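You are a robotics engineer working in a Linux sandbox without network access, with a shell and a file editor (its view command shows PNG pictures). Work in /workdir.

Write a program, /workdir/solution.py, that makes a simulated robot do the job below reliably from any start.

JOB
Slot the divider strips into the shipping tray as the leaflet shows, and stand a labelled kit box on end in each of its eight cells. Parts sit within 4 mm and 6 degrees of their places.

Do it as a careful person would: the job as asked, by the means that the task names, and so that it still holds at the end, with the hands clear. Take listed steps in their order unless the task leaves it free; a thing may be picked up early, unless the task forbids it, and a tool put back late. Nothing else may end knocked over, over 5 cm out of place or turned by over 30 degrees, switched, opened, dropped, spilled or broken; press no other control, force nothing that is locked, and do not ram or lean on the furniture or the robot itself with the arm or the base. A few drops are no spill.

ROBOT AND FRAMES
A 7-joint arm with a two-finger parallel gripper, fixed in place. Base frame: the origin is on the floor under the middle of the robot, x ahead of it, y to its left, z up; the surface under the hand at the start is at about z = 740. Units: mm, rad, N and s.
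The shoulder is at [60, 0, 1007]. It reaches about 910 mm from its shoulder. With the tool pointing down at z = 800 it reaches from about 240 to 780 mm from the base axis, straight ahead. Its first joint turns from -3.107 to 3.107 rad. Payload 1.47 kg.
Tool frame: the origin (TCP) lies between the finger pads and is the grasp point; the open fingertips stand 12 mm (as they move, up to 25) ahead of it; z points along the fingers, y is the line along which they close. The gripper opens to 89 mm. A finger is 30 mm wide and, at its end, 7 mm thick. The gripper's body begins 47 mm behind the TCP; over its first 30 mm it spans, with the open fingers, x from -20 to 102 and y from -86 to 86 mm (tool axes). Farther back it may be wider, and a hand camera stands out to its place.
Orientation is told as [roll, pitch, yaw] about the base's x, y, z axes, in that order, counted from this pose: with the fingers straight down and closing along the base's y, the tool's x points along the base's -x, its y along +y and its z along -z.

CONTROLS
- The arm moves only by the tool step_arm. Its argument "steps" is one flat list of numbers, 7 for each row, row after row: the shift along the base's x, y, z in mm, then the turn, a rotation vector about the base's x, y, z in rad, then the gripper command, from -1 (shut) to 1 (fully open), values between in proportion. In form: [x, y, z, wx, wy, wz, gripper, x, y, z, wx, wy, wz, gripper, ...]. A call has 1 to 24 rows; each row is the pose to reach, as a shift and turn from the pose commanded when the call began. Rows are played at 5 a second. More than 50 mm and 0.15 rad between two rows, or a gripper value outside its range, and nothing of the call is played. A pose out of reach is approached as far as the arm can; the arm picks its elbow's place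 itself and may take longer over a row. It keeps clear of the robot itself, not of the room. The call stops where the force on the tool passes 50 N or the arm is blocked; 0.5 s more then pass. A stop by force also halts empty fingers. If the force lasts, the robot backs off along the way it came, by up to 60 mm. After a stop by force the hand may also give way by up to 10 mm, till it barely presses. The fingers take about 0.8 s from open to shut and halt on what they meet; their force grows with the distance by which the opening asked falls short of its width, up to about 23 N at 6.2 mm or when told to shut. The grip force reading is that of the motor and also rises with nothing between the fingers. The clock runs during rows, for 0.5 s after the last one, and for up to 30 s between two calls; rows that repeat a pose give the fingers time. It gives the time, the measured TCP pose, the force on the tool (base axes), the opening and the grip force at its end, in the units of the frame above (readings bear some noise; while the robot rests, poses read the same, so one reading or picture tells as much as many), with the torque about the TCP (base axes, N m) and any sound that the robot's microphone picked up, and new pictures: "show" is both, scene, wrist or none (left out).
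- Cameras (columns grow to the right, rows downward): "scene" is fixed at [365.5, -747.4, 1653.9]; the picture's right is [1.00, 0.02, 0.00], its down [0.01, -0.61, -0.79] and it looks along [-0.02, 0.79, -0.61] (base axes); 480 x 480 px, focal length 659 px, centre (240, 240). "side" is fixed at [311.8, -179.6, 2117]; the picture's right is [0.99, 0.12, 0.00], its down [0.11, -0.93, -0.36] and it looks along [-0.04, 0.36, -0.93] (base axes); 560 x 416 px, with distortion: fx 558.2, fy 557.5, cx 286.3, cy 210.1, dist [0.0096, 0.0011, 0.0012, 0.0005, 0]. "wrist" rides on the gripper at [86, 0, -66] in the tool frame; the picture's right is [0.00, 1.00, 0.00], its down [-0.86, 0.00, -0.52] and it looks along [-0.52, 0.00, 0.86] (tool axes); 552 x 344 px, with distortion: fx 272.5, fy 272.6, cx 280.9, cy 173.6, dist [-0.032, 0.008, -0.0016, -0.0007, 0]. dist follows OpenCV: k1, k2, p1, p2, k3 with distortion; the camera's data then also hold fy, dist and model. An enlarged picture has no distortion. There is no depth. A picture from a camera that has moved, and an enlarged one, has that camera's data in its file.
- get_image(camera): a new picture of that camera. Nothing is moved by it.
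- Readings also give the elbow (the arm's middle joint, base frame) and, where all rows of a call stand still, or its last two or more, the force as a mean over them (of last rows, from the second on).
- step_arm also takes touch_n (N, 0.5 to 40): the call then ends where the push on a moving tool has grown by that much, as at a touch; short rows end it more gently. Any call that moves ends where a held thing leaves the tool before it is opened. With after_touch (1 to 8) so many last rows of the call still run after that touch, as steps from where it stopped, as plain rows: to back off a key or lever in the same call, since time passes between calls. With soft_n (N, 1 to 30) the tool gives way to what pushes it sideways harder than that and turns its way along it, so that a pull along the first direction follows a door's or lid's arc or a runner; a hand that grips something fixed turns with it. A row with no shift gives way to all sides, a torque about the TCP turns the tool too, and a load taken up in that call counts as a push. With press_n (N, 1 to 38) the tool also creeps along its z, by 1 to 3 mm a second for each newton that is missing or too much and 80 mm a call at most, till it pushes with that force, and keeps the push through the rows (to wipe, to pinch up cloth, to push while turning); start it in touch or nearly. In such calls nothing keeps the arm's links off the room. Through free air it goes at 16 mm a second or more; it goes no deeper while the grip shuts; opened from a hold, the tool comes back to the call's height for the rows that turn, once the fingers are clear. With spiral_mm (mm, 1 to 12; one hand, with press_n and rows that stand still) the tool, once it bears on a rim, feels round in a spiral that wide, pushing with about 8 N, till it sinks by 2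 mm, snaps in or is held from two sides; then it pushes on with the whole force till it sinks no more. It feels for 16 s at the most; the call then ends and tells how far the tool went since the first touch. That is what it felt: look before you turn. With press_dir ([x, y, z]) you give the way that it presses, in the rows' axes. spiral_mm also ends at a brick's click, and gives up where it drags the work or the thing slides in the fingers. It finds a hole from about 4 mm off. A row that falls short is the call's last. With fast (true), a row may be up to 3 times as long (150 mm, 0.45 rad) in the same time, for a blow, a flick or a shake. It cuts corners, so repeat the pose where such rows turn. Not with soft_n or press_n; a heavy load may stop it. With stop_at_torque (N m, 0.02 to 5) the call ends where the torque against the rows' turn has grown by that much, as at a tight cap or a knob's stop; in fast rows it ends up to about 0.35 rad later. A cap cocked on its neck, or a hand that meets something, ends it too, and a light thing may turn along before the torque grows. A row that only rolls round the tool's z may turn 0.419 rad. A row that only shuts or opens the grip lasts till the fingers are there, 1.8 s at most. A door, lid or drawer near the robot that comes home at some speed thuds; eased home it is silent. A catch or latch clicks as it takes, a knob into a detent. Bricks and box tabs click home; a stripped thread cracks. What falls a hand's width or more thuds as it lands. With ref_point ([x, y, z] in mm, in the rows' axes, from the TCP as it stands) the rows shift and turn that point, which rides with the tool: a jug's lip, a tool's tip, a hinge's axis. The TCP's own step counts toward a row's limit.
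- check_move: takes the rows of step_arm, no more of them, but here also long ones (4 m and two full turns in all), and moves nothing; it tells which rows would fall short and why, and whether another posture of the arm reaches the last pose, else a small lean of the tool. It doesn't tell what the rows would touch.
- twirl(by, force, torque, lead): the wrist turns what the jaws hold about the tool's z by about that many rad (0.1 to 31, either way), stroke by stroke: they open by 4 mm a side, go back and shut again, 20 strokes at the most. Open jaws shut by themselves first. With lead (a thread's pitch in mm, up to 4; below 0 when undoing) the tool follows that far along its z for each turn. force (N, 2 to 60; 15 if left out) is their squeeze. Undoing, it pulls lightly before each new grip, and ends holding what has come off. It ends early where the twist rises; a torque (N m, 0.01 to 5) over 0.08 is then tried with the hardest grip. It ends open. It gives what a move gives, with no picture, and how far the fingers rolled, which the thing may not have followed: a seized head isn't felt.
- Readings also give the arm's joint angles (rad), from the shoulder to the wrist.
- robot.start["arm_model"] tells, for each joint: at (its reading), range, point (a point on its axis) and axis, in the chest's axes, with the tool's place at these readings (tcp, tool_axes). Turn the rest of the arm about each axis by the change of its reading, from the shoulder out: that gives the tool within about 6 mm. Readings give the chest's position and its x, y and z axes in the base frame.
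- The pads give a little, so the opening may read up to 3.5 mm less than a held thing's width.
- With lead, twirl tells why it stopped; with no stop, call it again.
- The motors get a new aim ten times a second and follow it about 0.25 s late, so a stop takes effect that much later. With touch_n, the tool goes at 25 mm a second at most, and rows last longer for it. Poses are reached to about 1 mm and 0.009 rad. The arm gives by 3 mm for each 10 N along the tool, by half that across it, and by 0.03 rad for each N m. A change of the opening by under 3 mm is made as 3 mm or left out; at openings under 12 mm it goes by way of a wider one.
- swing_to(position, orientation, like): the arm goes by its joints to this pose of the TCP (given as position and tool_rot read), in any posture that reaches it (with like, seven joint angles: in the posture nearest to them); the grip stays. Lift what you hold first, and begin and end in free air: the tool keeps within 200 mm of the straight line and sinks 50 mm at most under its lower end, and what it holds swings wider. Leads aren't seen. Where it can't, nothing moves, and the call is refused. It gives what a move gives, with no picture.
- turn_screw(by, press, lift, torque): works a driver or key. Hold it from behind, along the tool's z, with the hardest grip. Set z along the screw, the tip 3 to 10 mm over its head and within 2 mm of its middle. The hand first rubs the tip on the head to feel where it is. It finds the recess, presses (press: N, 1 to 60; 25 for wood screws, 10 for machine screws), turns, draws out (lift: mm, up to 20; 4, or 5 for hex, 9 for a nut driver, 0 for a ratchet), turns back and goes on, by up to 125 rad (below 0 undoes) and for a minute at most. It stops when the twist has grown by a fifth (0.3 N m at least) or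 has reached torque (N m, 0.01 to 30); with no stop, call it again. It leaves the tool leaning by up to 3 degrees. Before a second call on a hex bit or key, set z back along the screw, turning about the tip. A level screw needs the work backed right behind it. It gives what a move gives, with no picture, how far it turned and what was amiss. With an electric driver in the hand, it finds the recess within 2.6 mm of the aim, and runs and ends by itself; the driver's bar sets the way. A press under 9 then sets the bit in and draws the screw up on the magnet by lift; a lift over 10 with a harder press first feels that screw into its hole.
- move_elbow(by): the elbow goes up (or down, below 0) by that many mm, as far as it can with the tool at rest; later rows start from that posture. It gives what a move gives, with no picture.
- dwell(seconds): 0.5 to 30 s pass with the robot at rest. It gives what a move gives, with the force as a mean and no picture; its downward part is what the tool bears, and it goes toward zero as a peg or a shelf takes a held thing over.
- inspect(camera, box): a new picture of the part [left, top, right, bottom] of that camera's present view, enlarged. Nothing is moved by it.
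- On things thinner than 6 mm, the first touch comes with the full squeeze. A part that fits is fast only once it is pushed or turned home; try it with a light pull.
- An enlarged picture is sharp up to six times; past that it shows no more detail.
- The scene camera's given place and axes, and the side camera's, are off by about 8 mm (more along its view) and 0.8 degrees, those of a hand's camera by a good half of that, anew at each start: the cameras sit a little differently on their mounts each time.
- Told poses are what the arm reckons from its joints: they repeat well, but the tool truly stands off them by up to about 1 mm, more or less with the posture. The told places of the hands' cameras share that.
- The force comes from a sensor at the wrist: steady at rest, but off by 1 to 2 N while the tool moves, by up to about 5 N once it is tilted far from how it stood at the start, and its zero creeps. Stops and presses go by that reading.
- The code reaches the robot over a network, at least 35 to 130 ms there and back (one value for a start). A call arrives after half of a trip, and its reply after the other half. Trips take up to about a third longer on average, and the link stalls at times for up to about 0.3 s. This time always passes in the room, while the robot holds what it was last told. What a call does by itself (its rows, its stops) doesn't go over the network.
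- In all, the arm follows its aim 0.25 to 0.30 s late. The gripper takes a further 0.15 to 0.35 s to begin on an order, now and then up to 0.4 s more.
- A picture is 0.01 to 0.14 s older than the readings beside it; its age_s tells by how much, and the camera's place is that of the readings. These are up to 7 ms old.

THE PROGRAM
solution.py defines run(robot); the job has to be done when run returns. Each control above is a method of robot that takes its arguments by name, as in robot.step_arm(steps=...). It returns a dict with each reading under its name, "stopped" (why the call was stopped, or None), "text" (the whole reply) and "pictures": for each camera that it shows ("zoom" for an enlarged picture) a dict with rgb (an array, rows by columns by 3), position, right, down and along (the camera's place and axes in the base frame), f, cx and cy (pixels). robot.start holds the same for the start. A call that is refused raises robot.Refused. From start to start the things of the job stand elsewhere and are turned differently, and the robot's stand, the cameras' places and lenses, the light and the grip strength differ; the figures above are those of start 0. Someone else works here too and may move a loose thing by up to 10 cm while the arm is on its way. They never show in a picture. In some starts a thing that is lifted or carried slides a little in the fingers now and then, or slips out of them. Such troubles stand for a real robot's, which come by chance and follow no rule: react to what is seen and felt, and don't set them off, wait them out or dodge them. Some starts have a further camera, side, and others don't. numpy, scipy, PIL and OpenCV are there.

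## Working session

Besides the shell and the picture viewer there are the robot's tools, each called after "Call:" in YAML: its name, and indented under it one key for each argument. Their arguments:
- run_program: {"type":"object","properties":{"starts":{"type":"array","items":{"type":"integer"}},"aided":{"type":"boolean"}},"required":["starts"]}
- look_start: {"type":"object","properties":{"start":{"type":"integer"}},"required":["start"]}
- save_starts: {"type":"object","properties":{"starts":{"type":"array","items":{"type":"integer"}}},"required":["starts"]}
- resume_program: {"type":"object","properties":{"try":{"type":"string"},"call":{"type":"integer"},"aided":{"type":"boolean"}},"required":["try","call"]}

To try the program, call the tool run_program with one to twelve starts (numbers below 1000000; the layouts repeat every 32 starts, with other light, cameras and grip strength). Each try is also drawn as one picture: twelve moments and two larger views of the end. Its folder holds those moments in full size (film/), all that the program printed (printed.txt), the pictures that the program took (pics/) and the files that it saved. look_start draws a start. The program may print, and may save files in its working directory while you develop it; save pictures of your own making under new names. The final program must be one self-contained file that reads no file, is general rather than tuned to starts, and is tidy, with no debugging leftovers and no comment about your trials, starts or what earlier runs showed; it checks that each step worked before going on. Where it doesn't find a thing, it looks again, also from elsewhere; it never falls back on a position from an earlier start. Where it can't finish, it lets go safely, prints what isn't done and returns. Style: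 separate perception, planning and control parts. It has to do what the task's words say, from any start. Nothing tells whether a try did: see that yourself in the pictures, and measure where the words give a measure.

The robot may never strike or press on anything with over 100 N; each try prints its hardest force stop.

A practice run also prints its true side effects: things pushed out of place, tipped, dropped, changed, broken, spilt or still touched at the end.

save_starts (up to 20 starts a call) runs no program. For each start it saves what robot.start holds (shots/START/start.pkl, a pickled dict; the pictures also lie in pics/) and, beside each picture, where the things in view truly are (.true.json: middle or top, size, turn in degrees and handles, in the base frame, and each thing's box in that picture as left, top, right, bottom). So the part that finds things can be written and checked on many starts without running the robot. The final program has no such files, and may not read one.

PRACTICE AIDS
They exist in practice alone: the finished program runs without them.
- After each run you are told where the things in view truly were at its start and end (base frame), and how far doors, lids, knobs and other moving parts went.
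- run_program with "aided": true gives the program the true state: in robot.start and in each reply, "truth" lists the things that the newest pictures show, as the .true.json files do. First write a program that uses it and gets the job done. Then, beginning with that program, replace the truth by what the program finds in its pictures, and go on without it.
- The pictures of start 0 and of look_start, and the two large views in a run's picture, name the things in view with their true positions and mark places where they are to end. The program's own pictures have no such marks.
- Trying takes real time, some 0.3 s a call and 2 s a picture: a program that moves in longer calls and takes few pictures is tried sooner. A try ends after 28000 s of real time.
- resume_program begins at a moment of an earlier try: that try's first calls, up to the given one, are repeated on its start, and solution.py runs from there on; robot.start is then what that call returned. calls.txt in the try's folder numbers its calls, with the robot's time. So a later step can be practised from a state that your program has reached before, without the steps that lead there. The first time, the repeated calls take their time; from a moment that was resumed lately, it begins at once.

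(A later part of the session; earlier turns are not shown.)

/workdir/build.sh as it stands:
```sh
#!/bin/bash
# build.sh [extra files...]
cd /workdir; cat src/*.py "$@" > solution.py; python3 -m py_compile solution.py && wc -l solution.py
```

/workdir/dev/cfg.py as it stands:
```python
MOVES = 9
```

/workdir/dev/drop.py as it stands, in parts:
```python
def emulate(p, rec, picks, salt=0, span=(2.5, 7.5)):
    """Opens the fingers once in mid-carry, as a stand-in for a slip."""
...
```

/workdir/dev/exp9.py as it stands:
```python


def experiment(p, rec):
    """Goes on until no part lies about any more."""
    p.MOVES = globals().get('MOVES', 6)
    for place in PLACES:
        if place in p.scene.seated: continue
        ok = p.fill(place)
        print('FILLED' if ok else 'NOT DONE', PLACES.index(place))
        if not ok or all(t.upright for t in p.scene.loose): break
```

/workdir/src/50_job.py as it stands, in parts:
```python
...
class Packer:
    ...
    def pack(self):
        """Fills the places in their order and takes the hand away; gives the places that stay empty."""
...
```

```bash
cd /workdir && cat src/33_grips.py src/36_moves.py
```

```text
# ======================================================================================
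# Planning: grips, and how parts go into the tray
# ======================================================================================

class Grip:
    """A way to take a part: tool poses in its frame, the last of them where the fingers shut.

    A grip takes the part by its faces, unless it has a `depth`: then it takes a strip by its long
    edges and reaches that far past its upper face.
    """

    def __init__(self, approach, opening, cost, depth=None):
        self.approach, self.opening, self.cost, self.depth = approach, opening, cost, depth
        self.tool, self.hold = approach[-1], inverse(approach[-1])


@functools.lru_cache
def top_grips(model):
    """Grips on a standing part, square ones cheapest; the others are for where the arm has to lean.

    A strip is taken off its middle: there the fingers miss the strip that crosses it, and the camera
    sees its near end.
    """
    offset, bite = {BOX: (0.0, 32.0), WHITE: (27.0, 36.0), BEIGE: (34.0, 36.0)}[model]
    grips = []
    for side, pitch, skew in itertools.product((1, -1), range(-28, 29, 4), range(-24, 25, 2)):
        for gap, aside, less, cost in ((16, 0, 0, 0), (9, 0, 0, 6), (9, 0, 12, 30), (9, 2.5, 0, 40), (9, -2.5, 0, 40)):
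            height = model.size[2] - bite + less + fingertips(model.size[1])
            square = pose((side * offset, aside, height), pointing_down(0 if side > 0 else np.pi))
            tool = turned_about(square, apply(square, 15 * Z), (skew * X + pitch * Y) * DEG)
            grips.append(Grip([shifted(tool, 40 * Z), tool], model.size[1] + gap + abs(skew) // 4 * 2,
                              cost + abs(pitch) + 2 * abs(skew) + 10 * (skew != 0)))
    return grips


@functools.lru_cache
def rim_grips(model):
    """Grips from all round a part's rim."""
    along, up = ((-16, -8, 0, 8, 16), (40, 58, 75, 92, 110, 128)) if model is BOX else ((-95, -45, 45, 95), (10, 30, 58, 78))
    grips = []
    for x, z, pitch, heading in itertools.product(along, up, range(-180, 180, 15), (0, np.pi)):
        tool = pose((x, 0, z), turn(pitch * DEG * Y) @ pointing_down(heading)) @ inverse(PADS)
        if is_clear(model.skin, [inverse(tool)], body_blocks(0), 6.0):
            cost = np.hypot(x, z - model.size[2] / 2) / 4 + abs(pitch) / 2 + 4 * (x * tool[0, 0] < 0)
            approach = [tool @ pose(-back * Z) for back in (70, 35, 0)]
            grips += [Grip(approach, model.size[1] + gap, cost + extra) for gap, extra in ((22, 0), (11, 12))]
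    return grips


@functools.lru_cache
def edge_grips(model):
    """Grips on a strip that lies flat. It only just fits into the open hand, so one finger goes down
    beside it first and pushes it a little, and then the other one is swung down."""
    grips = []
    half_width, thickness = model.size[2] / 2, model.size[1]
    for face, heading, side, x in itertools.product((1, -1), (0, np.pi), (1, -1), (0, -20, 20, -45, 45, -70, 70)):
        underside = model.hull.frame @ pose(x * X, turn(face * np.pi / 2 * X)) @ pose(-thickness / 2 * Z)
        for depth, cost in ((16, 0), (10, 8), (1, 45)):
            level = pose((thickness - depth + fingertips(FULL_OPENING)) * Z, pointing_down(heading))
            rolled = turned_about(level, -side * half_width * Y, side * np.arcsin((depth + 8) / FULL_OPENING) * X)
            steps = ((rolled, -4, 45), (rolled, -4, 0), (rolled, 1, 0), (level, 4 + 4 * (depth < thickness), 0))
            grip = Grip([underside @ shifted(tool, (0, side * y, z)) for tool, y, z in steps],
                        FULL_OPENING, 60 + cost + abs(x) * 0.7, depth)
            grip.hold = inverse(underside @ level)
            grips.append(grip)
    return grips


def bite_of(model, hold):
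    """How far the fingertips reach over the top edge of a held part."""
    return model.size[2] - apply(inverse(hold), fingertips(model.size[1]) * Z)[2]


def is_balanced(model, frame, hold, leeway=0.0):
    """Whether a part that is held so at this pose hangs under the pads; else a box's weight turns it between them."""
    lever = (frame @ (inverse(hold) @ PADS - model.hull.frame))[:2, 3]
    return model is not BOX or np.linalg.norm(lever) < 19 + leeway + 14 * fit_for_tray(model, hold)


def can_lower(model, frame, hold, leeway=0.0):
    """Whether a part that is held so can be put down at this pose, given room."""
    most_lean = leeway + (77 if model is BOX else 94)
    return lean_of(frame @ inverse(hold)) < most_lean * DEG and is_balanced(model, frame, hold, leeway)


def fit_for_tray(model, hold):
    """Whether a part that is held so can be put into the tray: flat between the pads, and by its top edge."""
    offset, bite = abs(inverse(hold)[0, 3]), bite_of(model, hold)
    if model is BOX:
        return abs(hold[2, 1]) < 2 * DEG and lean_of(hold) < 18 * DEG and 17 < bite < 45
    return lean_of(hold) < 36 * DEG and 8 < bite < 50 and (18 if model is BEIGE else 0) < offset < 70


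def placing_pose(model, target, hold, tray):
    """The pose in which a held part is best brought to the target, and what speaks against it.

    The camera sees the tray best from outside its rim.
    """
    options = []
    for frame in like_poses(model, target):
        tool = frame @ inverse(hold)
        inward = tool[:3, 0] @ (tray[:3, 3] - target[:3, 3]) > 20
        awkward = abs(twist(tool)) > TWIST_LIMIT or spare_reach(shifted(tool, 100 * Z)) < 0
        options.append((frame, 5 * inward + abs(twist(tool)) + 100 * awkward))
    return min(options, key=lambda option: option[1])


def entry_height(scene, place):
    """How far above its place a part is when it enters, and when it is clear of all that is in the tray."""
    tops = [TRAY_SIZE[2]] + [other.block.corners()[:, 2].max() for other in scene.seated]
    return max(top for top in tops if top < BOX.size[2]) - place.frame[2, 3], max(tops) - place.frame[2, 3]


def release_offset(scene, place, hold):
    """Where to let go, from the place (tray's axes): beside a seated box only the fingertips have room."""
    sides = [np.sign(other.frame[1, 3] - place.frame[1, 3]) for other in scene.seated
             if other.model is place.model is BOX and apart(other.frame, place.frame)[0] < 1.1 * PITCH]
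    if not sides:
        return -2.0 * Z
    return np.array([0, -0.5 * sum(sides), bite_of(BOX, hold) + 16 * abs(hold[0, 2]) - 6.5])


# ======================================================================================
# Planning: what to do next
# ======================================================================================

Take = collections.namedtuple("Take", "part grip")
Roll = collections.namedtuple("Roll", "part hinge tool")    # tips a flat box up about the x axis of `hinge`
Slide = collections.namedtuple("Slide", "part opening path")


class Room:
    """The free space round a part."""

    def __init__(self, scene, part):
        self.scene, self.part = scene, part
        self.things = scene.blocks(but=part)
        floor = Block(shifted(scene.tray.frame, FLOOR / 2 * Z), (*TRAY.hull.half[:2], FLOOR / 2))
        self.blocks = [Block.between((-2000, -2000, 0), (2000, 2000, TABLE)), floor, *self.things]
        outline = scene.table.points[scene.table.vertices]
        self.bounds = ConvexHull(np.vstack([outline, outline + (SHOULDER - scene.tray.middle)[:2]]))

    def admits(self, tools, opening, margin=2.0):
        """Whether the hand can come down from above to the first of the tool poses and go through the rest."""
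        if not is_clear(hand_points(opening), tools[-1:], self.blocks, margin):
            return False
        postures = [Posture(tool) for tool in tools]
        if not all(posture.easy for posture in postures):
            return False
        spines = np.vstack([posture.spine for posture in postures])
        low = np.vstack([apply(tool, hand_points(opening)) for tool in tools])
        descent = [shifted(tools[0], rise * Z) for rise in (30, 60, 100, 150)]
        return (depth_inside(self.bounds, low[low[:, 2] < TABLE + 300]).min() > -25
                and is_clear(spines, [np.eye(4)], self.blocks, 65.0)
                and is_clear(hand_points(opening), descent + tools, self.blocks, margin))

    def bears(self, frame, inset):
        """Whether the part's middle would be that far from the table's edges."""
        return depth_inside(self.scene.table, Thing(self.part.model, frame).middle) > inset


def standing_grips(room, place):
    """The grips at the top of a standing part that the arm reaches and that have room, with their costs, best first."""
    part, scene, options = room.part, room.scene, []
    for grip in top_grips(part.model):
        tool = part.frame @ grip.tool
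        if min(spare_reach(tool), spare_reach(shifted(tool, 25 * Z))) > 1 and abs(twist(tool)) < TWIST_LIMIT:
            placing = placing_pose(part.model, scene.target(place), grip.hold, scene.tray.frame)[1]
            options.append((grip.cost + placing + 0.5 * abs(twist(tool)), grip))
    for cost, grip in sorted(options, key=lambda option: option[0])[:600]:
        if is_clear(hand_points(grip.opening), part.frame @ grip.approach, room.things, 2.0):
            yield cost, grip


def open_grips(room, frame, grips):
    """Those of the grips that the hand gets to if the part is at this pose, best first."""
    leans = [lean_of(frame @ grip.tool) / DEG for grip in grips]
    for lean, grip in sorted(zip(leans, grips), key=lambda option: option[1].cost + option[0] ** 2 / 180):
        if (lean < 94 and is_balanced(room.part.model, frame, grip.hold)
                and room.admits(list(frame @ grip.approach), grip.opening, 1.5 if grip.depth else 3.0)):
            yield grip


def all_grips(model):
    return rim_grips(model) + ([] if model is BOX else edge_grips(model))


def box_rests(room, attitudes):
    """Poses for a box on a clear part of the table, well within reach; roomy ones first, then near ones."""
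    start, blocks = room.part.middle, [room.scene.tray.block, *room.things]
    spots = [np.r_[start[:2] + shift, TABLE] for shift in itertools.product(range(-600, 601, 50), repeat=2)]
    spots = sorted((spot for spot in spots if 400 < radius(spot) < 660 and room.bears(pose(spot), 85)),
                   key=lambda spot: np.linalg.norm(spot - start) - 4 * clearance([spot], [np.eye(4)], blocks, 100.0))
    facing = yaw_of(room.part.frame[:, 1:]) - np.pi / 2
    for spot, yaw, attitude in itertools.product(spots, sorted(range(-150, 181, 30), key=abs), attitudes):
        frame = level_pose(*spot, facing + bearing(spot) - bearing(start) + yaw * DEG) @ attitude
        if is_clear(BOX.skin, [frame], blocks, 22.0):
            yield frame


def strip_rests(room):
    """Poses for a strip across the top of a standing box, from where it can be taken by its top edge."""
    model = room.part.model
    grips = [grip for grip in rim_grips(model) if fit_for_tray(model, grip.hold) and lean_of(grip.hold) < 20 * DEG]
    flat = pose((0, model.size[2] / 2 - 6, BOX.size[2] + model.size[1] / 2), turn(np.pi / 2 * X))
    boxes = [box for box in room.scene.loose if box.model is BOX and box.upright]
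    for yaw, box in itertools.product(sorted(range(0, 360, 15), key=lambda yaw: abs(np.sin(2 * yaw * DEG))), boxes):
        frame = box.frame @ level_pose(0, 0, 0, yaw * DEG) @ flat
        if is_clear(model.skin, [shifted(frame, 12 * Z)], room.things, 9.0) and any(open_grips(room, frame, grips)):
            yield from like_poses(model, frame)


def rests_of(room):
    """Lists of poses in which a part can be put down for a better grip, those nearest to the goal first.

    A box is turned by a quarter at a time: from its head to a side, and from there to its foot.
    """
    if room.part.model is not BOX:
        yield list(itertools.islice(strip_rests(room), 30))
        return
    stages = [[pose(BOX.size[axis] / 2 * Z, turn(angle * DEG * Y)) @ inverse(BOX.hull.frame) for angle in angles]
              for axis, angles in ((2, [0]), (0, [90, -90]), (2, [180]))]
    yield list(box_rests(room, stages[0]))
    for better, attitudes in zip(stages, stages[1:]):
        grips = [grip for grip, frame in itertools.product(rim_grips(BOX), better) if can_lower(BOX, frame, grip.hold)
                 and apply(frame @ grip.tool, hand_points(grip.opening))[:, 2].min() > 3]
        yield list(itertools.islice((rest for rest in box_rests(room, attitudes) if any(open_grips(room, rest, grips))), 40))


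def way_out(tool):
    """The shift that takes the opened fingers off a part."""
    return 45 * Z if abs(tool[2, 1]) < 0.5 else -60 * tool[:3, 2]


def choose_rest(room, rests, hold, opening, leeway=0.0):
    """The first of the rests to which a part that is held so can be brought, or None.

    The fingertips may land a little before a strip does.
    """
    slack = leeway + (2 if room.part.model is BOX else 9)
    for rest in rests:
        tool = rest @ inverse(hold)
        if (can_lower(room.part.model, rest, hold, leeway)
                and room.admits([shifted(tool, way_out(tool)), shifted(tool, slack * Z)], opening)):
            return rest
    return None


def takes_of(room):
    """Ways to take a fallen part and bring it into the tray or to a rest."""
    part = room.part
    grips = list(itertools.islice(open_grips(room, part.frame, all_grips(part.model)), 60))
    yield from (Take(part, grip) for grip in grips if fit_for_tray(part.model, grip.hold))
    for rests in rests_of(room) if grips else ():
        rests = [rest for rest in rests if not is_near(rest, part.frame, 40, 25)]
        yield from (Take(part, grip) for grip in grips if choose_rest(room, rests, grip.hold, grip.opening) is not None)


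def rolled(move, degrees):
    """The tool pose when a box has been tipped by this much. At first the box is also pushed along the table."""
    axes, edge = move.hinge[:3, :3], move.hinge[:3, 3]
    return shifted(turned_about(move.tool, edge, axes[:, 0] * degrees * DEG), -0.3 * min(degrees, 30) * axes[:, 1])


def rolls_of(room):
    """Ways to tip a box that lies flat, too wide for the hand, onto its side: one finger on it, one against it."""
    (width, height), frame = BOX.size[:2], room.part.frame
    if room.part.model is not BOX or room.part.block.corners()[:, 2].max() > TABLE + height + 5:
        return
    tip = np.array([0, width, height - FULL_OPENING * np.sin(16 * DEG)])
    for way, heading in itertools.product((0, np.pi), repeat=2):
        hinge = level_pose(*room.part.middle[:2], TABLE, yaw_of(frame[:, 2:]) + way) @ pose(-width / 2 * Y)
        level = pose(tip + (0, -FULL_OPENING / 2, fingertips(FULL_OPENING)), pointing_down(heading))
        move = Roll(room.part, hinge, hinge @ turned_about(level, tip, -16 * DEG * X))
        landing = shifted(frame, -70 * hinge[:3, 1])
        tools = [shifted(move.tool, 8 * hinge[:3, 1]), *(rolled(move, degrees) for degrees in (20, 40, 60, 78))]
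        if (room.bears(landing, 70) and is_clear(BOX.skin, [frame, landing], room.things, 6.0)
                and room.admits(tools, FULL_OPENING, 0.5)):
            yield move


def slide_ways(part):
    """Series of small moves that slide a part, shortest first. One that could topple only goes lengthwise;
    a flat box is also turned on the way, so that it lies about in line with the arm."""
    flat = abs(part.frame[2, 1]) > 0.7
    ways = np.arange(0, 360, 22.5) * DEG + yaw_of(part.frame) if flat else yaw_of(part.frame[:, 1:]) + np.r_[90, -90] * DEG
    slants = (0, 25, -25) if flat and part.model is BOX else ()
    for distance, way in itertools.product((40, 80, 130, 190, 260, 340), ways):
        shift = distance * np.array([np.cos(way), np.sin(way), 0])
        lengthwise = bearing(part.middle + shift) - yaw_of(part.frame[:, 2:])
        for yaw in {0, *np.clip(wrap(2 * (lengthwise + np.array(slants) * DEG)) / 2, -distance / 130, distance / 130)}:
            yield [turned_about(pose(share * shift), part.middle + share * shift, share * yaw * Z)
                   for share in np.linspace(0, 1, distance // 8)]


def slide_along(room, steps):
    """The move that slides a part so under the fingertips, or None if there is no room for it."""
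    part = room.part
    margin = clearance(part.model.skin, [part.frame], room.things, 5.0) - 1.5
    if not is_clear(part.model.skin, steps @ part.frame, room.things, margin):
        return None
    plumb = part.middle + np.outer(np.arange(130), Z)
    top, opening = plumb[part.block.distance(plumb) < 0][-1], 50.0 * (abs(part.frame[2, 1]) > 0.7)
    for twisted in (0, 45, -45, 90, -90, 135, -135):
        tool = pose(top + (40 + fingertips(opening)) * Z, pointing_down(bearing(top) + twisted * DEG))
        tool = shifted(within_reach(tool, top + 40 * Z), -40 * Z)
        if room.admits(list(steps @ shifted(tool, 4 * Z)), opening):
            return Slide(part, opening, list(steps @ tool))
    return None


def slides_of(room, place):
    """Ways to slide a part to where the hand can get at it, or else nearer to the middle of the work."""
    part, spot, nearer = room.part, lifting_spot(room.scene, room.part), []
    for steps in slide_ways(part):
        there = copy.copy(room)
        there.part = Thing(part.model, steps[-1] @ part.frame)
        if not room.bears(there.part.frame, 60):
            continue
        if any(standing_grips(there, place) if part.upright else
               itertools.chain(rolls_of(there), open_grips(room, there.part.frame, all_grips(part.model)))):
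            yield from filter(None, [slide_along(room, steps)])
        gain = np.linalg.norm(part.middle - spot) - np.linalg.norm(there.part.middle - spot)
        nearer += [(gain, steps)] * int(gain > 30)
    yield from filter(None, (slide_along(room, steps) for _, steps in sorted(nearer, key=lambda option: -option[0])))


def moves_toward(scene, place):
    """For each loose part and kind of move, the moves that bring the filling of a place nearer; best first.

    What rests on other things or lies over the tray comes before the standing parts. What lies on the table
    comes after them, when there is more room.
    """
    rooms = sorted((Room(scene, part) for part in scene.loose if part.model is place.model),
                   key=lambda room: -room.part.middle[2])
    fallen = [room for room in rooms if not room.part.upright]
    shaft = Block(scene.tray.frame, TRAY.hull.half + (0, 0, 300))
    over_tray = [room for room in fallen if not is_clear(place.model.skin, [room.part.frame], [shaft], -4.0)]
    urgent = [room for room in fallen if room in over_tray or room.part.middle[2] > TABLE + 80
              or np.abs(room.part.frame[2, :3]).max() < 0.99]
    yield from (takes_of(room) for room in urgent)
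    yield from (slides_of(room, place) for room in over_tray)
    standing = []
    for room in (room for room in rooms if room.part.upright):
        options = list(itertools.islice(standing_grips(room, place), 3))
        distance = np.linalg.norm(room.part.middle - lifting_spot(scene, room.part))
        standing += [(cost + distance / 4, [Take(room.part, grip) for _, grip in options]) for cost, _ in options[:1]]
    yield from (takes for _, takes in sorted(standing, key=lambda option: option[0]))
    yield from (takes_of(room) for room in fallen if room not in urgent)
    yield from (rolls_of(room) for room in fallen)
    yield from (slides_of(room, place) for room in rooms if room not in over_tray)


def next_move(scene, place, tried):
    """The best move, or None. Where a kind of move was tried on a part in vain, another of that kind is taken."""
    for moves in map(iter, moves_toward(scene, place)):
        move = next(moves, None)
        if move:
            failures = sum(kind is type(move) and is_near(frame, move.part.frame, 15, 17) for kind, frame in tried)
            if failures < 3:
                return [move, *itertools.islice(moves, failures)][-1]
    return None
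```

```bash
cd /workdir && cat src/27_scene.py src/40_control.py; cat dev/brief.sh dev/sum.sh dev/trace.py
```

```text
# ======================================================================================
# Perception: what stands where
# ======================================================================================

def facing_the_robot(tray):
    """Of the tray's two like poses, the one whose front (-y) is toward the robot."""
    return tray if tray[:3, 1] @ (tray[:3, 3] - SHOULDER) > 0 else tray @ HALF_TURN


def like_poses(model, frame):
    """The poses that are as good as this one: a strip may be turned end for end."""
    return [frame] if model is BOX else [frame, frame @ HALF_TURN]


def is_like(thing, other):
    """Whether two things are of one kind and at about one pose."""
    return thing.model is other.model and any(is_near(frame, other.frame, 8, 6)
                                              for frame in like_poses(thing.model, thing.frame))


def is_notched(views, frame, blocks):
    """Whether a strip's top edge is broken by slots, as the white one's is."""
    along = np.add.outer((-PITCH, 0, PITCH), np.arange(-16, 16.1, 0.5))
    points = apply(frame, along[..., None] * X + WHITE.size[2] * Z)
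    lines = np.vstack([sample(view.channel(GREY), view.project(points)[0])[view.sees(points, blocks).all(axis=1)]
                       for view in views])
    dips = ndimage.uniform_filter1d(lines, 9, axis=1).min(axis=1) / np.percentile(lines, 70, axis=1)
    trace(f"notch {np.median(dips):.2f}", None)
    return len(dips) > 0 and np.median(dips) < 0.83


def apart_from_each_other(fits, count, support):
    """The things of the best fits, no two of them in one place."""
    things = []
    for fit in sorted(fits, key=lambda fit: -fit.merit):
        thing = Thing(fit.model, fit.frame)
        if fit.holds(support) and not any(thing.overlaps(other) for other in things):
            things.append(thing)
    return things[:count]


class Scene:
    """The tray, the parts seated in it, the loose parts, and the things to keep clear of."""

    def __init__(self, tray):
        self.tray = Thing(TRAY, tray)
        self.seated = []     # the places that are filled
        self.loose = []
        self.fixtures = {}   # the leaflet and the strip holder, by model
        self.table = None    # the outline of as much of the table top as was seen

    def target(self, place):
        return self.tray.frame @ place.frame

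    def others(self, but=None):
        return [thing for thing in (*self.loose, *self.fixtures.values()) if thing is not but]

    def mark(self, place, seated):
        self.seated = [other for other in self.seated if other is not place] + [place] * seated
        self.tray.model = tray_model(self.seated)

    def blocks(self, but=None):
        """Everything solid, less one thing."""
        tray = [] if but is self.tray else [block.at(self.tray.frame) for block in self.tray.model.opaque]
        return tray + [thing.block for thing in self.others(but)]

    def lacking(self, model):
        """How many parts of this kind are neither seated nor in sight."""
        known = sum(thing.model is model for thing in (*self.seated, *self.loose))
        return sum(place.model is model for place in PLACES) - known

    def confirm(self, thing, views, ways, support=0.5):
        """Tells whether a thing is near where it is thought to be, and corrects its pose if so."""
        fit = fit_pose(views, thing.model, thing.frame, ways, self.blocks(but=thing))
        trace("confirm", thing, fit)
        if fit.holds(support):
            thing.frame = fit.frame
        return fit.holds(support)

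    def gone(self, view, but=None):
        """The loose parts that the view should show and doesn't."""
        missed = []
        for part in self.loose:
            blocks = self.blocks(but=part)
            top = apply(part.frame, part.model.points[seen_from_above(part.model, part.frame, part.model.points)])
            if part is not but and view.sees(top, blocks).mean() > 0.7:
                fit = fit_pose([view], part.model, part.frame, on_the_level(part.frame, 4, 2), blocks)
                trace("gone?", part, fit)
                missed += [part] * (fit.support < 0.33)
        return missed

    def find_tray(self, views):
        """Finds the tray anew, with what is seated in it."""
        old = self.tray.frame
        blocks = [thing.block for thing in self.others()]
        guesses = [min(like_poses(TRAY, rough.frame), key=lambda frame: apart(frame, old)[1])
                   for rough in find_resting(views, TRAY, pose(TABLE * Z), 6, blocks)]
        fit = max((fit_pose(views, self.tray.model, guess, on_the_level(guess, 6, 2), blocks)
                   for guess in (old, *guesses)), key=lambda fit: fit.merit)
        trace("find tray", self.tray, fit)
        if fit.holds() and fit.count > 80:
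            self.tray.frame = fit.frame
        return self.tray.frame is fit.frame

    def find_table(self, views):
        """Takes for the table what has the colour that is seen round the tray."""
        ticks = np.arange(-750, 751, 10.0)
        cells = self.tray.frame[:3, 3] + np.stack(np.meshgrid(ticks, ticks, 0), axis=-1)[:, :, 0]
        hues = np.array([unit(sample(view.rgb, view.project(cells)[0])) for view in views])
        seen = np.array([view.sees(cells, self.blocks()) for view in views])
        gap = self.tray.block.distance(cells)
        alike = np.linalg.norm(hues - np.median(hues[seen & (gap > 5) & (gap < 60)], axis=0), axis=-1) < 0.07
        patches = ndimage.label(ndimage.binary_opening(2 * np.sum(alike & seen, axis=0) > seen.sum(axis=0)))[0]
        bare = np.isin(patches, patches[(gap < 60) & (patches > 0)])
        feet = np.vstack([thing.block.corners() for thing in (self.tray, *self.loose) if thing.upright])
        self.table = ConvexHull(np.vstack([cells[bare], feet[feet[:, 2] < TABLE + 3]])[:, :2])

    def find_fixture(self, model, views):
        blocks = self.blocks(but=self.fixtures.get(model))
        fits = find_resting(views, model, pose(TABLE * Z), 10, blocks, self._off([self.tray]))
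        trace("fixture", None, *fits[:2])
        if fits and fits[0].holds(0.4, 5.0):
            self.fixtures[model] = Thing(model, fits[0].frame)

    @staticmethod
    def _off(things):
        """A test for points that are neither in nor under the things."""
        return lambda points: ~np.any([thing.block.hides(points, thing.middle + 1e5 * Z)
                                       | thing.block.hides(points, thing.middle - 1e5 * Z) for thing in things], axis=0)

    def _standing_boxes(self, views):
        fits = find_resting(views, BOX, pose(TABLE * Z), 8 + 4 * self.lacking(BOX), self.blocks(),
                            self._off([self.tray, *self.others()]))
        return apart_from_each_other(fits, self.lacking(BOX), 0.45)

    def _standing_strips(self, views):
        wanted = self._off([self.tray, *self.others(but=self.fixtures.get(HOLDER))])
        fits = [fit for model in (WHITE, BEIGE) if self.lacking(model)
                for fit in find_resting(views, model, pose((TABLE + FLOOR) * Z), 30, self.blocks(), wanted)]
        strips = apart_from_each_other(fits, self.lacking(WHITE) + self.lacking(BEIGE), 0.5)
        for strip in strips:
            strip.model = WHITE if is_notched(views, strip.frame, self.blocks()) else BEIGE
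            if self.lacking(strip.model) and self.confirm(strip, views, freedom((18, 2, 0), (0, 0, 1))):
                yield strip

    def _is_new(self, fit, support=0.3):
        """Whether a fit shows a part that isn't known yet."""
        part = Thing(fit.model, fit.frame)
        if not fit.holds(support) or any(part.overlaps(other, gap=-1.0) for other in self.loose):
            return False
        points = apply(fit.frame, fit.model.points[np.concatenate([match[1] for match in fit.matches])])
        known = [Thing(place.model, self.target(place)) for place in self.seated] + self.others()
        return np.mean(np.any([thing.block.distance(points) < 2 for thing in known], axis=0)) < 0.5

    def _add(self, fit, support=0.55):
        """Takes up a part that was fitted in any attitude, if the fit is good."""
        good = self._is_new(fit, support)
        trace(f"add {good}", None, fit)
        if good:
            self.loose.append(Thing(fit.model, fit.frame))
        return good

    def _find_standing(self, views):
        """Finds the things outside the tray, all of which stand upright."""
        self.loose = []
        self.fixtures.pop(HOLDER, None)
        self.find_fixture(LEAFLET, views)
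        if self.lacking(BOX):
            self.loose += self._standing_boxes(views)
        for strip in self._standing_strips(views):
            self.loose.append(strip)
        self.find_fixture(HOLDER, views)

    def _find_again(self, views, before):
        """Looks for the parts that are still missing near where they were before; they may be partly hidden."""
        for old in sorted(before, key=lambda part: -part.middle[2]):
            if self.lacking(old.model) and not any(old.overlaps(part, gap=-1.0) for part in self.loose):
                rough = search_pose(views, old.model, old.frame, on_the_level(old.frame, 20, 6), 3.0, self.blocks())
                self._add(fit_freely(views, old.model, rough, self.blocks(), 3, 1), 0.5 if old.model is BOX else 0.6)

    def _find_fallen(self, views, before):
        """Looks closer at the standing parts that are not where they were before, and for the rest in any attitude."""
        for part in [part for part in self.loose if not any(is_like(part, old) for old in before)]:
            self.loose.remove(part)
            self._add(right_way_up(views, part.model, part.frame, self.blocks()))
        self._find_again(views, before)
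        for model, support in ((WHITE, 0.68), (BEIGE, 0.68), (BOX, 0.55)):
            while self.lacking(model) and self._add(find_lying(views, model, self.blocks(), self._is_new), support):
                self._find_again(views, before)

    def survey(self, views, before):
        """Finds everything but the tray anew. `before` lists the loose parts as they were last known, if they were."""
        for place in PLACES:
            if place not in self.seated and self.is_seated(place, self.fit_at(place, views)):
                self.mark(place, seated=True)
        self._find_standing(views)
        if before is not None:
            self._find_fallen(views, before)
        self.find_table(views)

    def fit_at(self, place, views):
        """Fits a part where it should sit in the tray, or somewhat above."""
        target = Thing(place.model, self.target(place))
        blocks = [block for block in self.blocks() if np.any(block.half != target.block.half)
                  or np.linalg.norm(block.frame[:3, 3] - target.middle) > 15]
        top = pose(Z * place.model.size[2])
        rough = search_pose(views, place.model, target.frame, freedom((8, 8, 10), (0, 0, 2), top), 1.5, blocks)
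        fit = refine_pose(views, place.model, rough, freedom((8, 8, 10), (2, 4, 3), top), blocks)
        trace("at place", target, fit)
        return fit

    def miss(self, place, fit):
        """The shift that would bring a part's middle to that of its place."""
        return ((self.target(place) - fit.frame) @ place.model.hull.frame)[:3, 3]

    def is_seated(self, place, fit):
        miss = self.miss(place, fit)
        return (fit.holds() and np.linalg.norm(miss[:2]) < 5.0 and abs(miss[2]) < 3.7
                and apart(fit.frame, self.target(place))[1] < 4.5 * DEG)


# ======================================================================================
# Control
# ======================================================================================

class Trouble(Exception):
    """A step didn't go as planned."""


class Arm:
    """Moves the tool through poses and works the gripper."""

    ROW_TIME, ROW_TURN, ROWS = 0.2, 0.14, 20

    def __init__(self, robot):
        self.robot = robot
        self.reading = robot.start
        self.asked_opening = robot.start["opening"]

    @property
    def tool(self):
        spin = Rotation.from_euler("xyz", self.reading["tool_rot"]).as_matrix()
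        return pose(self.reading["position"], spin @ pointing_down(np.pi))

    @property
    def opening(self):
        return self.reading["opening"]

    def _call(self, control, **arguments):
        """Makes a call; tells whether it ended early at a touch that was asked for."""
        try:
            self.reading = control(**arguments)
        except self.robot.Refused as refusal:
            raise Trouble(f"a move was refused: {refusal}") from refusal
        stopped = self.reading["stopped"]
        if stopped and not ("touch_n" in arguments and "as was asked" in stopped):
            raise Trouble(f"the arm {stopped}")
        return bool(stopped)

    def _play(self, rows, **options):
        start, steps = self.tool, []
        give = np.linalg.norm(self.reading["contact_force"])
        for row in rows:
            steps += [*(row[:3, 3] - start[:3, 3]), *rotvec_of(row[:3, :3] @ start[:3, :3].T),
                      np.clip(2 * self.asked_opening / FULL_OPENING - 1, -1, 1)]
        touched = self._call(self.robot.step_arm, steps=[float(value) for value in steps], **options)
        if not touched and "press_n" not in options and not is_near(self.tool, rows[-1], 6 + give, 3):
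            raise Trouble("the arm fell short of its goal")
        return touched

    def follow(self, path, speed=200.0, touch=None):
        """Goes through tool poses, easing in and out; with `touch` (N) it tells whether it ended at a touch."""
        path = [self.tool, *path]
        lengths = [max(np.divide(apart(a, b), (speed * self.ROW_TIME, self.ROW_TURN))) for a, b in zip(path, path[1:])]
        marks = np.concatenate([[0], np.cumsum(np.maximum(lengths, 1e-6))])
        places = interp1d(marks, np.array(path)[:, :3, 3], axis=0)
        turns = Slerp(marks, Rotation.from_matrix(np.array(path)[:, :3, :3]))
        cuts = np.linspace(0, marks[-1], int(marks[-1] // self.ROWS) + 2)
        for begin, end in zip(cuts, cuts[1:]):
            count = int(np.ceil(end - begin))
            paces = np.ones(count) if touch else np.r_[0.3, 0.7, np.ones(count - 1), 0.6, 0.2, 0]
            stops = np.minimum(begin + (end - begin) * np.cumsum(paces) / paces.sum(), end)
            rows = [pose(place, axes) for place, axes in zip(places(stops), turns(stops).as_matrix())]
            if self._play(rows, **({"touch_n": touch} if touch else {})):
                return True
        return False

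    def move(self, goal, **how):
        return self.follow([goal], **how)

    def settle(self, goal):
        """Goes to a pose and takes out most of what the arm misses it by."""
        for share in (1.0, 0.6, 0.6):
            distance, angle = apart(self.tool, goal)
            if distance < 0.55 and angle < 0.005:
                break
            miss = inverse(self.tool) @ goal
            share = share if distance > 1.5 else 0.6
            self.move(nudged(self.tool, share * np.r_[miss[:3, 3], rotvec_of(miss)]), speed=80.0)

    def press(self, force, path=(), rows=4):
        """Presses down on what the fingers touch, and keeps that push along a path of close poses."""
        start = self.tool
        pressing = {"press_n": force, "press_dir": [0, 0, -1]}
        if rows:
            self._play([start] * rows, **pressing)
        for first in range(0, len(path), self.ROWS):
            sunk = self.tool[2, 3] - (path[first - 1] if first else start)[2, 3]
            self._play([shifted(tool, sunk * Z) for tool in path[first:first + self.ROWS]], **pressing)

    def grip(self, opening):
        self.asked_opening = opening
        self._play([self.tool])

    @property
    def askew(self):
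        """Whether the elbow has drifted out of the arm's upright plane."""
        return abs(self.reading["joint angles"][2]) > 0.35

    def swing(self, goal):
        """Goes by the joints to a pose in free air, and has the elbow in the arm's plane there."""
        joints = self.reading["joint angles"]
        spin = Rotation.from_matrix(goal[:3, :3] @ pointing_down(np.pi).T)
        like = [bearing(goal[:3, 3]), joints[1], 0, joints[3], 0, joints[5], -twist(goal)]
        self._call(self.robot.swing_to, position=goal[:3, 3].tolist(), orientation=spin.as_euler("xyz").tolist(),
                   like=[float(angle) for angle in like])


class Cameras:
    """Takes views with the hand's camera and with the fixed one."""

    def __init__(self, robot, arm):
        self.robot, self.arm = robot, arm
        self.mount = np.eye(4)   # how the hand's camera sits, from its told pose
        self.offset = None       # the move from the fixed camera's told pose to its true one, once known
        self.first = {name: View(robot.start["pictures"][name], np.eye(4)) for name in ("wrist", "scene")}
        self.on_tool = inverse(arm.tool) @ self.first["wrist"].told

    def near(self):
        reply = self.robot.inspect(camera="wrist", box=[0, 0, *self.first["wrist"].rgb.shape[1::-1]])
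        fingers = [block.grown(0.5).at(self.arm.tool) for block in finger_blocks(self.arm.opening + 2)]
        return View(reply["pictures"]["zoom"], self.mount, fingers)

    def afar(self, point, span=380.0):
        """An enlarged view from the fixed camera, `span` mm wide round a point."""
        arm, whole = self.arm, self.first["scene"]
        offset = np.eye(4) if self.offset is None else self.offset
        pixel, depth = whole.project(apply(inverse(offset), point))
        size = np.array(whole.rgb.shape[1::-1])
        half = int(min(span * whole.focal / depth, *size) / 2)
        middle = np.clip(pixel.astype(int), half, size - half)
        reply = self.robot.inspect(camera="scene", box=np.r_[middle - half, middle + half].tolist())
        hand = [block.at(arm.tool) for block in finger_blocks(arm.opening) + body_blocks(arm.opening)]
        view = View(reply["pictures"]["zoom"], np.eye(4), hand + arm_blocks(arm.tool, arm.reading["elbow"]))
        view.mount = inverse(view.told) @ offset @ view.told
        return view

    def fixed(self, point):
        """The fixed camera's view of a point in a list, which is empty unless that camera's pose is known well."""
        return [] if self.offset is None else [self.afar(point)]

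    def both(self, point):
        return [self.near(), *self.fixed(point)]


#!/bin/bash
cd /workdir; for a in "$@"; do for d in runs/$a*; do echo "== ${d#runs/}"; grep -E "^--- |^rest|Looking again|DROP|FILLED|DONE|CRASH|heard|Error|Not done" $d/printed.txt | cut -c1-150; done; done
#!/bin/bash
cd /workdir; for d in runs/$1_*; do echo "== ${d#runs/}"; grep -nE "Looking again|DROP|TRUE|END at|DONE|CRASH|^cpu|heard|left the tool|^[A-Za-z]*Error|Not done" $d/printed.txt | cut -c1-${2:-190}; done


def trace(tag, thing, *fits):
    out = []
    for f in fits:
        if f is None: continue
        d = f.frame if thing is None else inverse(thing.frame) @ f.frame
        out.append('%s s%.2f n%d d%.1f [%s]' % (getattr(f.model, 'name', 'group')[:5], f.support, f.count, f.doubt, ' '.join('%.1f' % v for v in np.r_[d[:3, 3], rotvec_of(d) / DEG])))
    print(tag, ' | '.join(out))
```

```bash
cd /workdir && git add -A src dev >/dev/null 2>&1; git commit -qm "recovery edits" ; ./build.sh dev/trace.py dev/drop.py dev/cfg.py dev/exp9.py dev/harness.py; ls runs | tail -5; tail -3 runs/044_start77/calls.txt
```

```text
2319 solution.py
040_start67
041_start46
042_start74
043_start71
044_start77
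570 1031.6 s step_arm
571 1031.7 s inspect
572 1031.8 s inspectbash: git: command not found
```

Call:
resume_program:
  try: "043_start71"
  call: 405
  aided: true

```text
start 71: the program ran to its end; ended at 663 s after 0 calls; force stops 0; side effects: sh kit3 on the floor; picture: runs/045_start71/film.png
truly, at the start (base frame, mm): shipping tray middle [450.0, 303.0, 775.0], turned -46.0 degrees; white divider strip middle [593.0, 3.0, 789.0], turned -51.0 degrees; beige divider strip middle [640.0, 41.0, 789.0], turned -51.0 degrees; beige divider strip middle [686.0, 79.0, 789.0], turned -51.0 degrees; beige divider strip middle [733.0, 116.0, 789.0], turned -51.0 degrees; labelled kit box middle [211.0, 355.0, 815.0], turned -45.0 degrees; labelled kit box middle [264.0, 432.0, 815.0], turned -44.0 degrees; labelled kit box middle [337.0, 460.0, 815.0], turned -36.0 degrees; labelled kit box middle [423.0, 574.0, 815.0], turned -31.0 degrees; labelled kit box middle [115.0, 465.0, 815.0], turned -26.0 degrees; labelled kit box middle [188.0, 527.0, 815.0], turned -45.0 degrees; labelled kit box middle [253.0, 596.0, 815.0], turned -52.0 degrees; labelled kit box middle [346.0, 683.0, 815.0], turned 45.0 degrees
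truly, at the end (base frame, mm): shipping tray middle [449.0, 303.0, 775.0], turned -46.0 degrees; white divider strip middle [449.0, 303.0, 791.0], turned 44.0 degrees; beige divider strip middle [449.0, 303.0, 791.0], turned -46.0 degrees; beige divider strip middle [485.0, 338.0, 791.0], turned -46.0 degrees; beige divider strip middle [413.0, 268.0, 791.0], turned -46.0 degrees; labelled kit box middle [394.0, 325.0, 820.0], turned -48.0 degrees; labelled kit box middle [259.0, 443.0, 789.0], turned 156.0 degrees; labelled kit box middle [466.0, 393.0, 820.0], turned -46.0 degrees; labelled kit box middle [400.0, -399.0, 21.0], turned -121.0 degrees; labelled kit box middle [115.0, 465.0, 815.0], turned -26.0 degrees; labelled kit box middle [114.0, 582.0, 815.0], turned -57.0 degrees; labelled kit box middle [429.0, 359.0, 820.0], turned -46.0 degrees; labelled kit box middle [346.0, 683.0, 815.0], turned 45.0 degrees
```

```bash
cd /workdir && cut -c1-200 runs/045_start71/printed.txt | head -30; dev/brief.sh 043; ls keep
```

```text
CRASH Traceback (most recent call last):
  File "solution.py", line 2301, in run
    folder, call, old = _match(robot.start); print('resumed', folder, call)
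    ^^^^^^^^^^^^^^^^^
TypeError: cannot unpack non-iterable NoneType object

cpu 1.471436517 MB 128
                                                                                                                                                                                                        
== 043_start71
--- place 5 Take [252.2  596.04 815.  ] tilt 0 cost 0 open 58.0 depth None lean 0 
FILLED 5
--- place 6 Take [210.24 354.3  815.  ] tilt 0 cost 0 open 58.0 depth None lean 0 
FILLED 6
--- place 7 Take [422.04 574.21 815.  ] tilt 0 cost 0 open 58.0 depth None lean 0 
FILLED 7
--- place 8 Take [114.09 464.17 815.  ] tilt 0 cost 0 open 58.0 depth None lean 0 
FILLED 8
--- place 9 Take [112.76 581.83 814.88] tilt 0 cost 0 open 58.0 depth None lean 0 
FILLED 9
--- place 10 Take [345.04 682.34 815.  ] tilt 0 cost 12 open 58.0 depth None lean 12 
FILLED 10
--- place 11 Take [258.67 442.26 789.03] tilt 90 cost 29 open 64.0 depth None lean 45 
rest [257.86 442.07 740.  ] tilt 0 lean 45 
Looking again: the kit box wasn't seen where it was put down.
--- place 11 Take [291.85 465.04 815.37] tilt 0 cost 0 open 58.0 depth None lean 0 
FILLED 11
fallback_030.py
```

```bash
cd /workdir && mkdir -p keep/src_045 && cp src/*.py keep/src_045/ && cat > dev/exp10.py <<'EOF'


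def experiment(p, rec):
    emulate(p, rec, list(range(4, 11)), salt=3, span=(4.5, 9.5))
    print('NOT DONE' if p.pack() else 'DONE')
EOF
./build.sh dev/trace.py dev/drop.py dev/exp10.py dev/harness.py
```

```text
2313 solution.py
```

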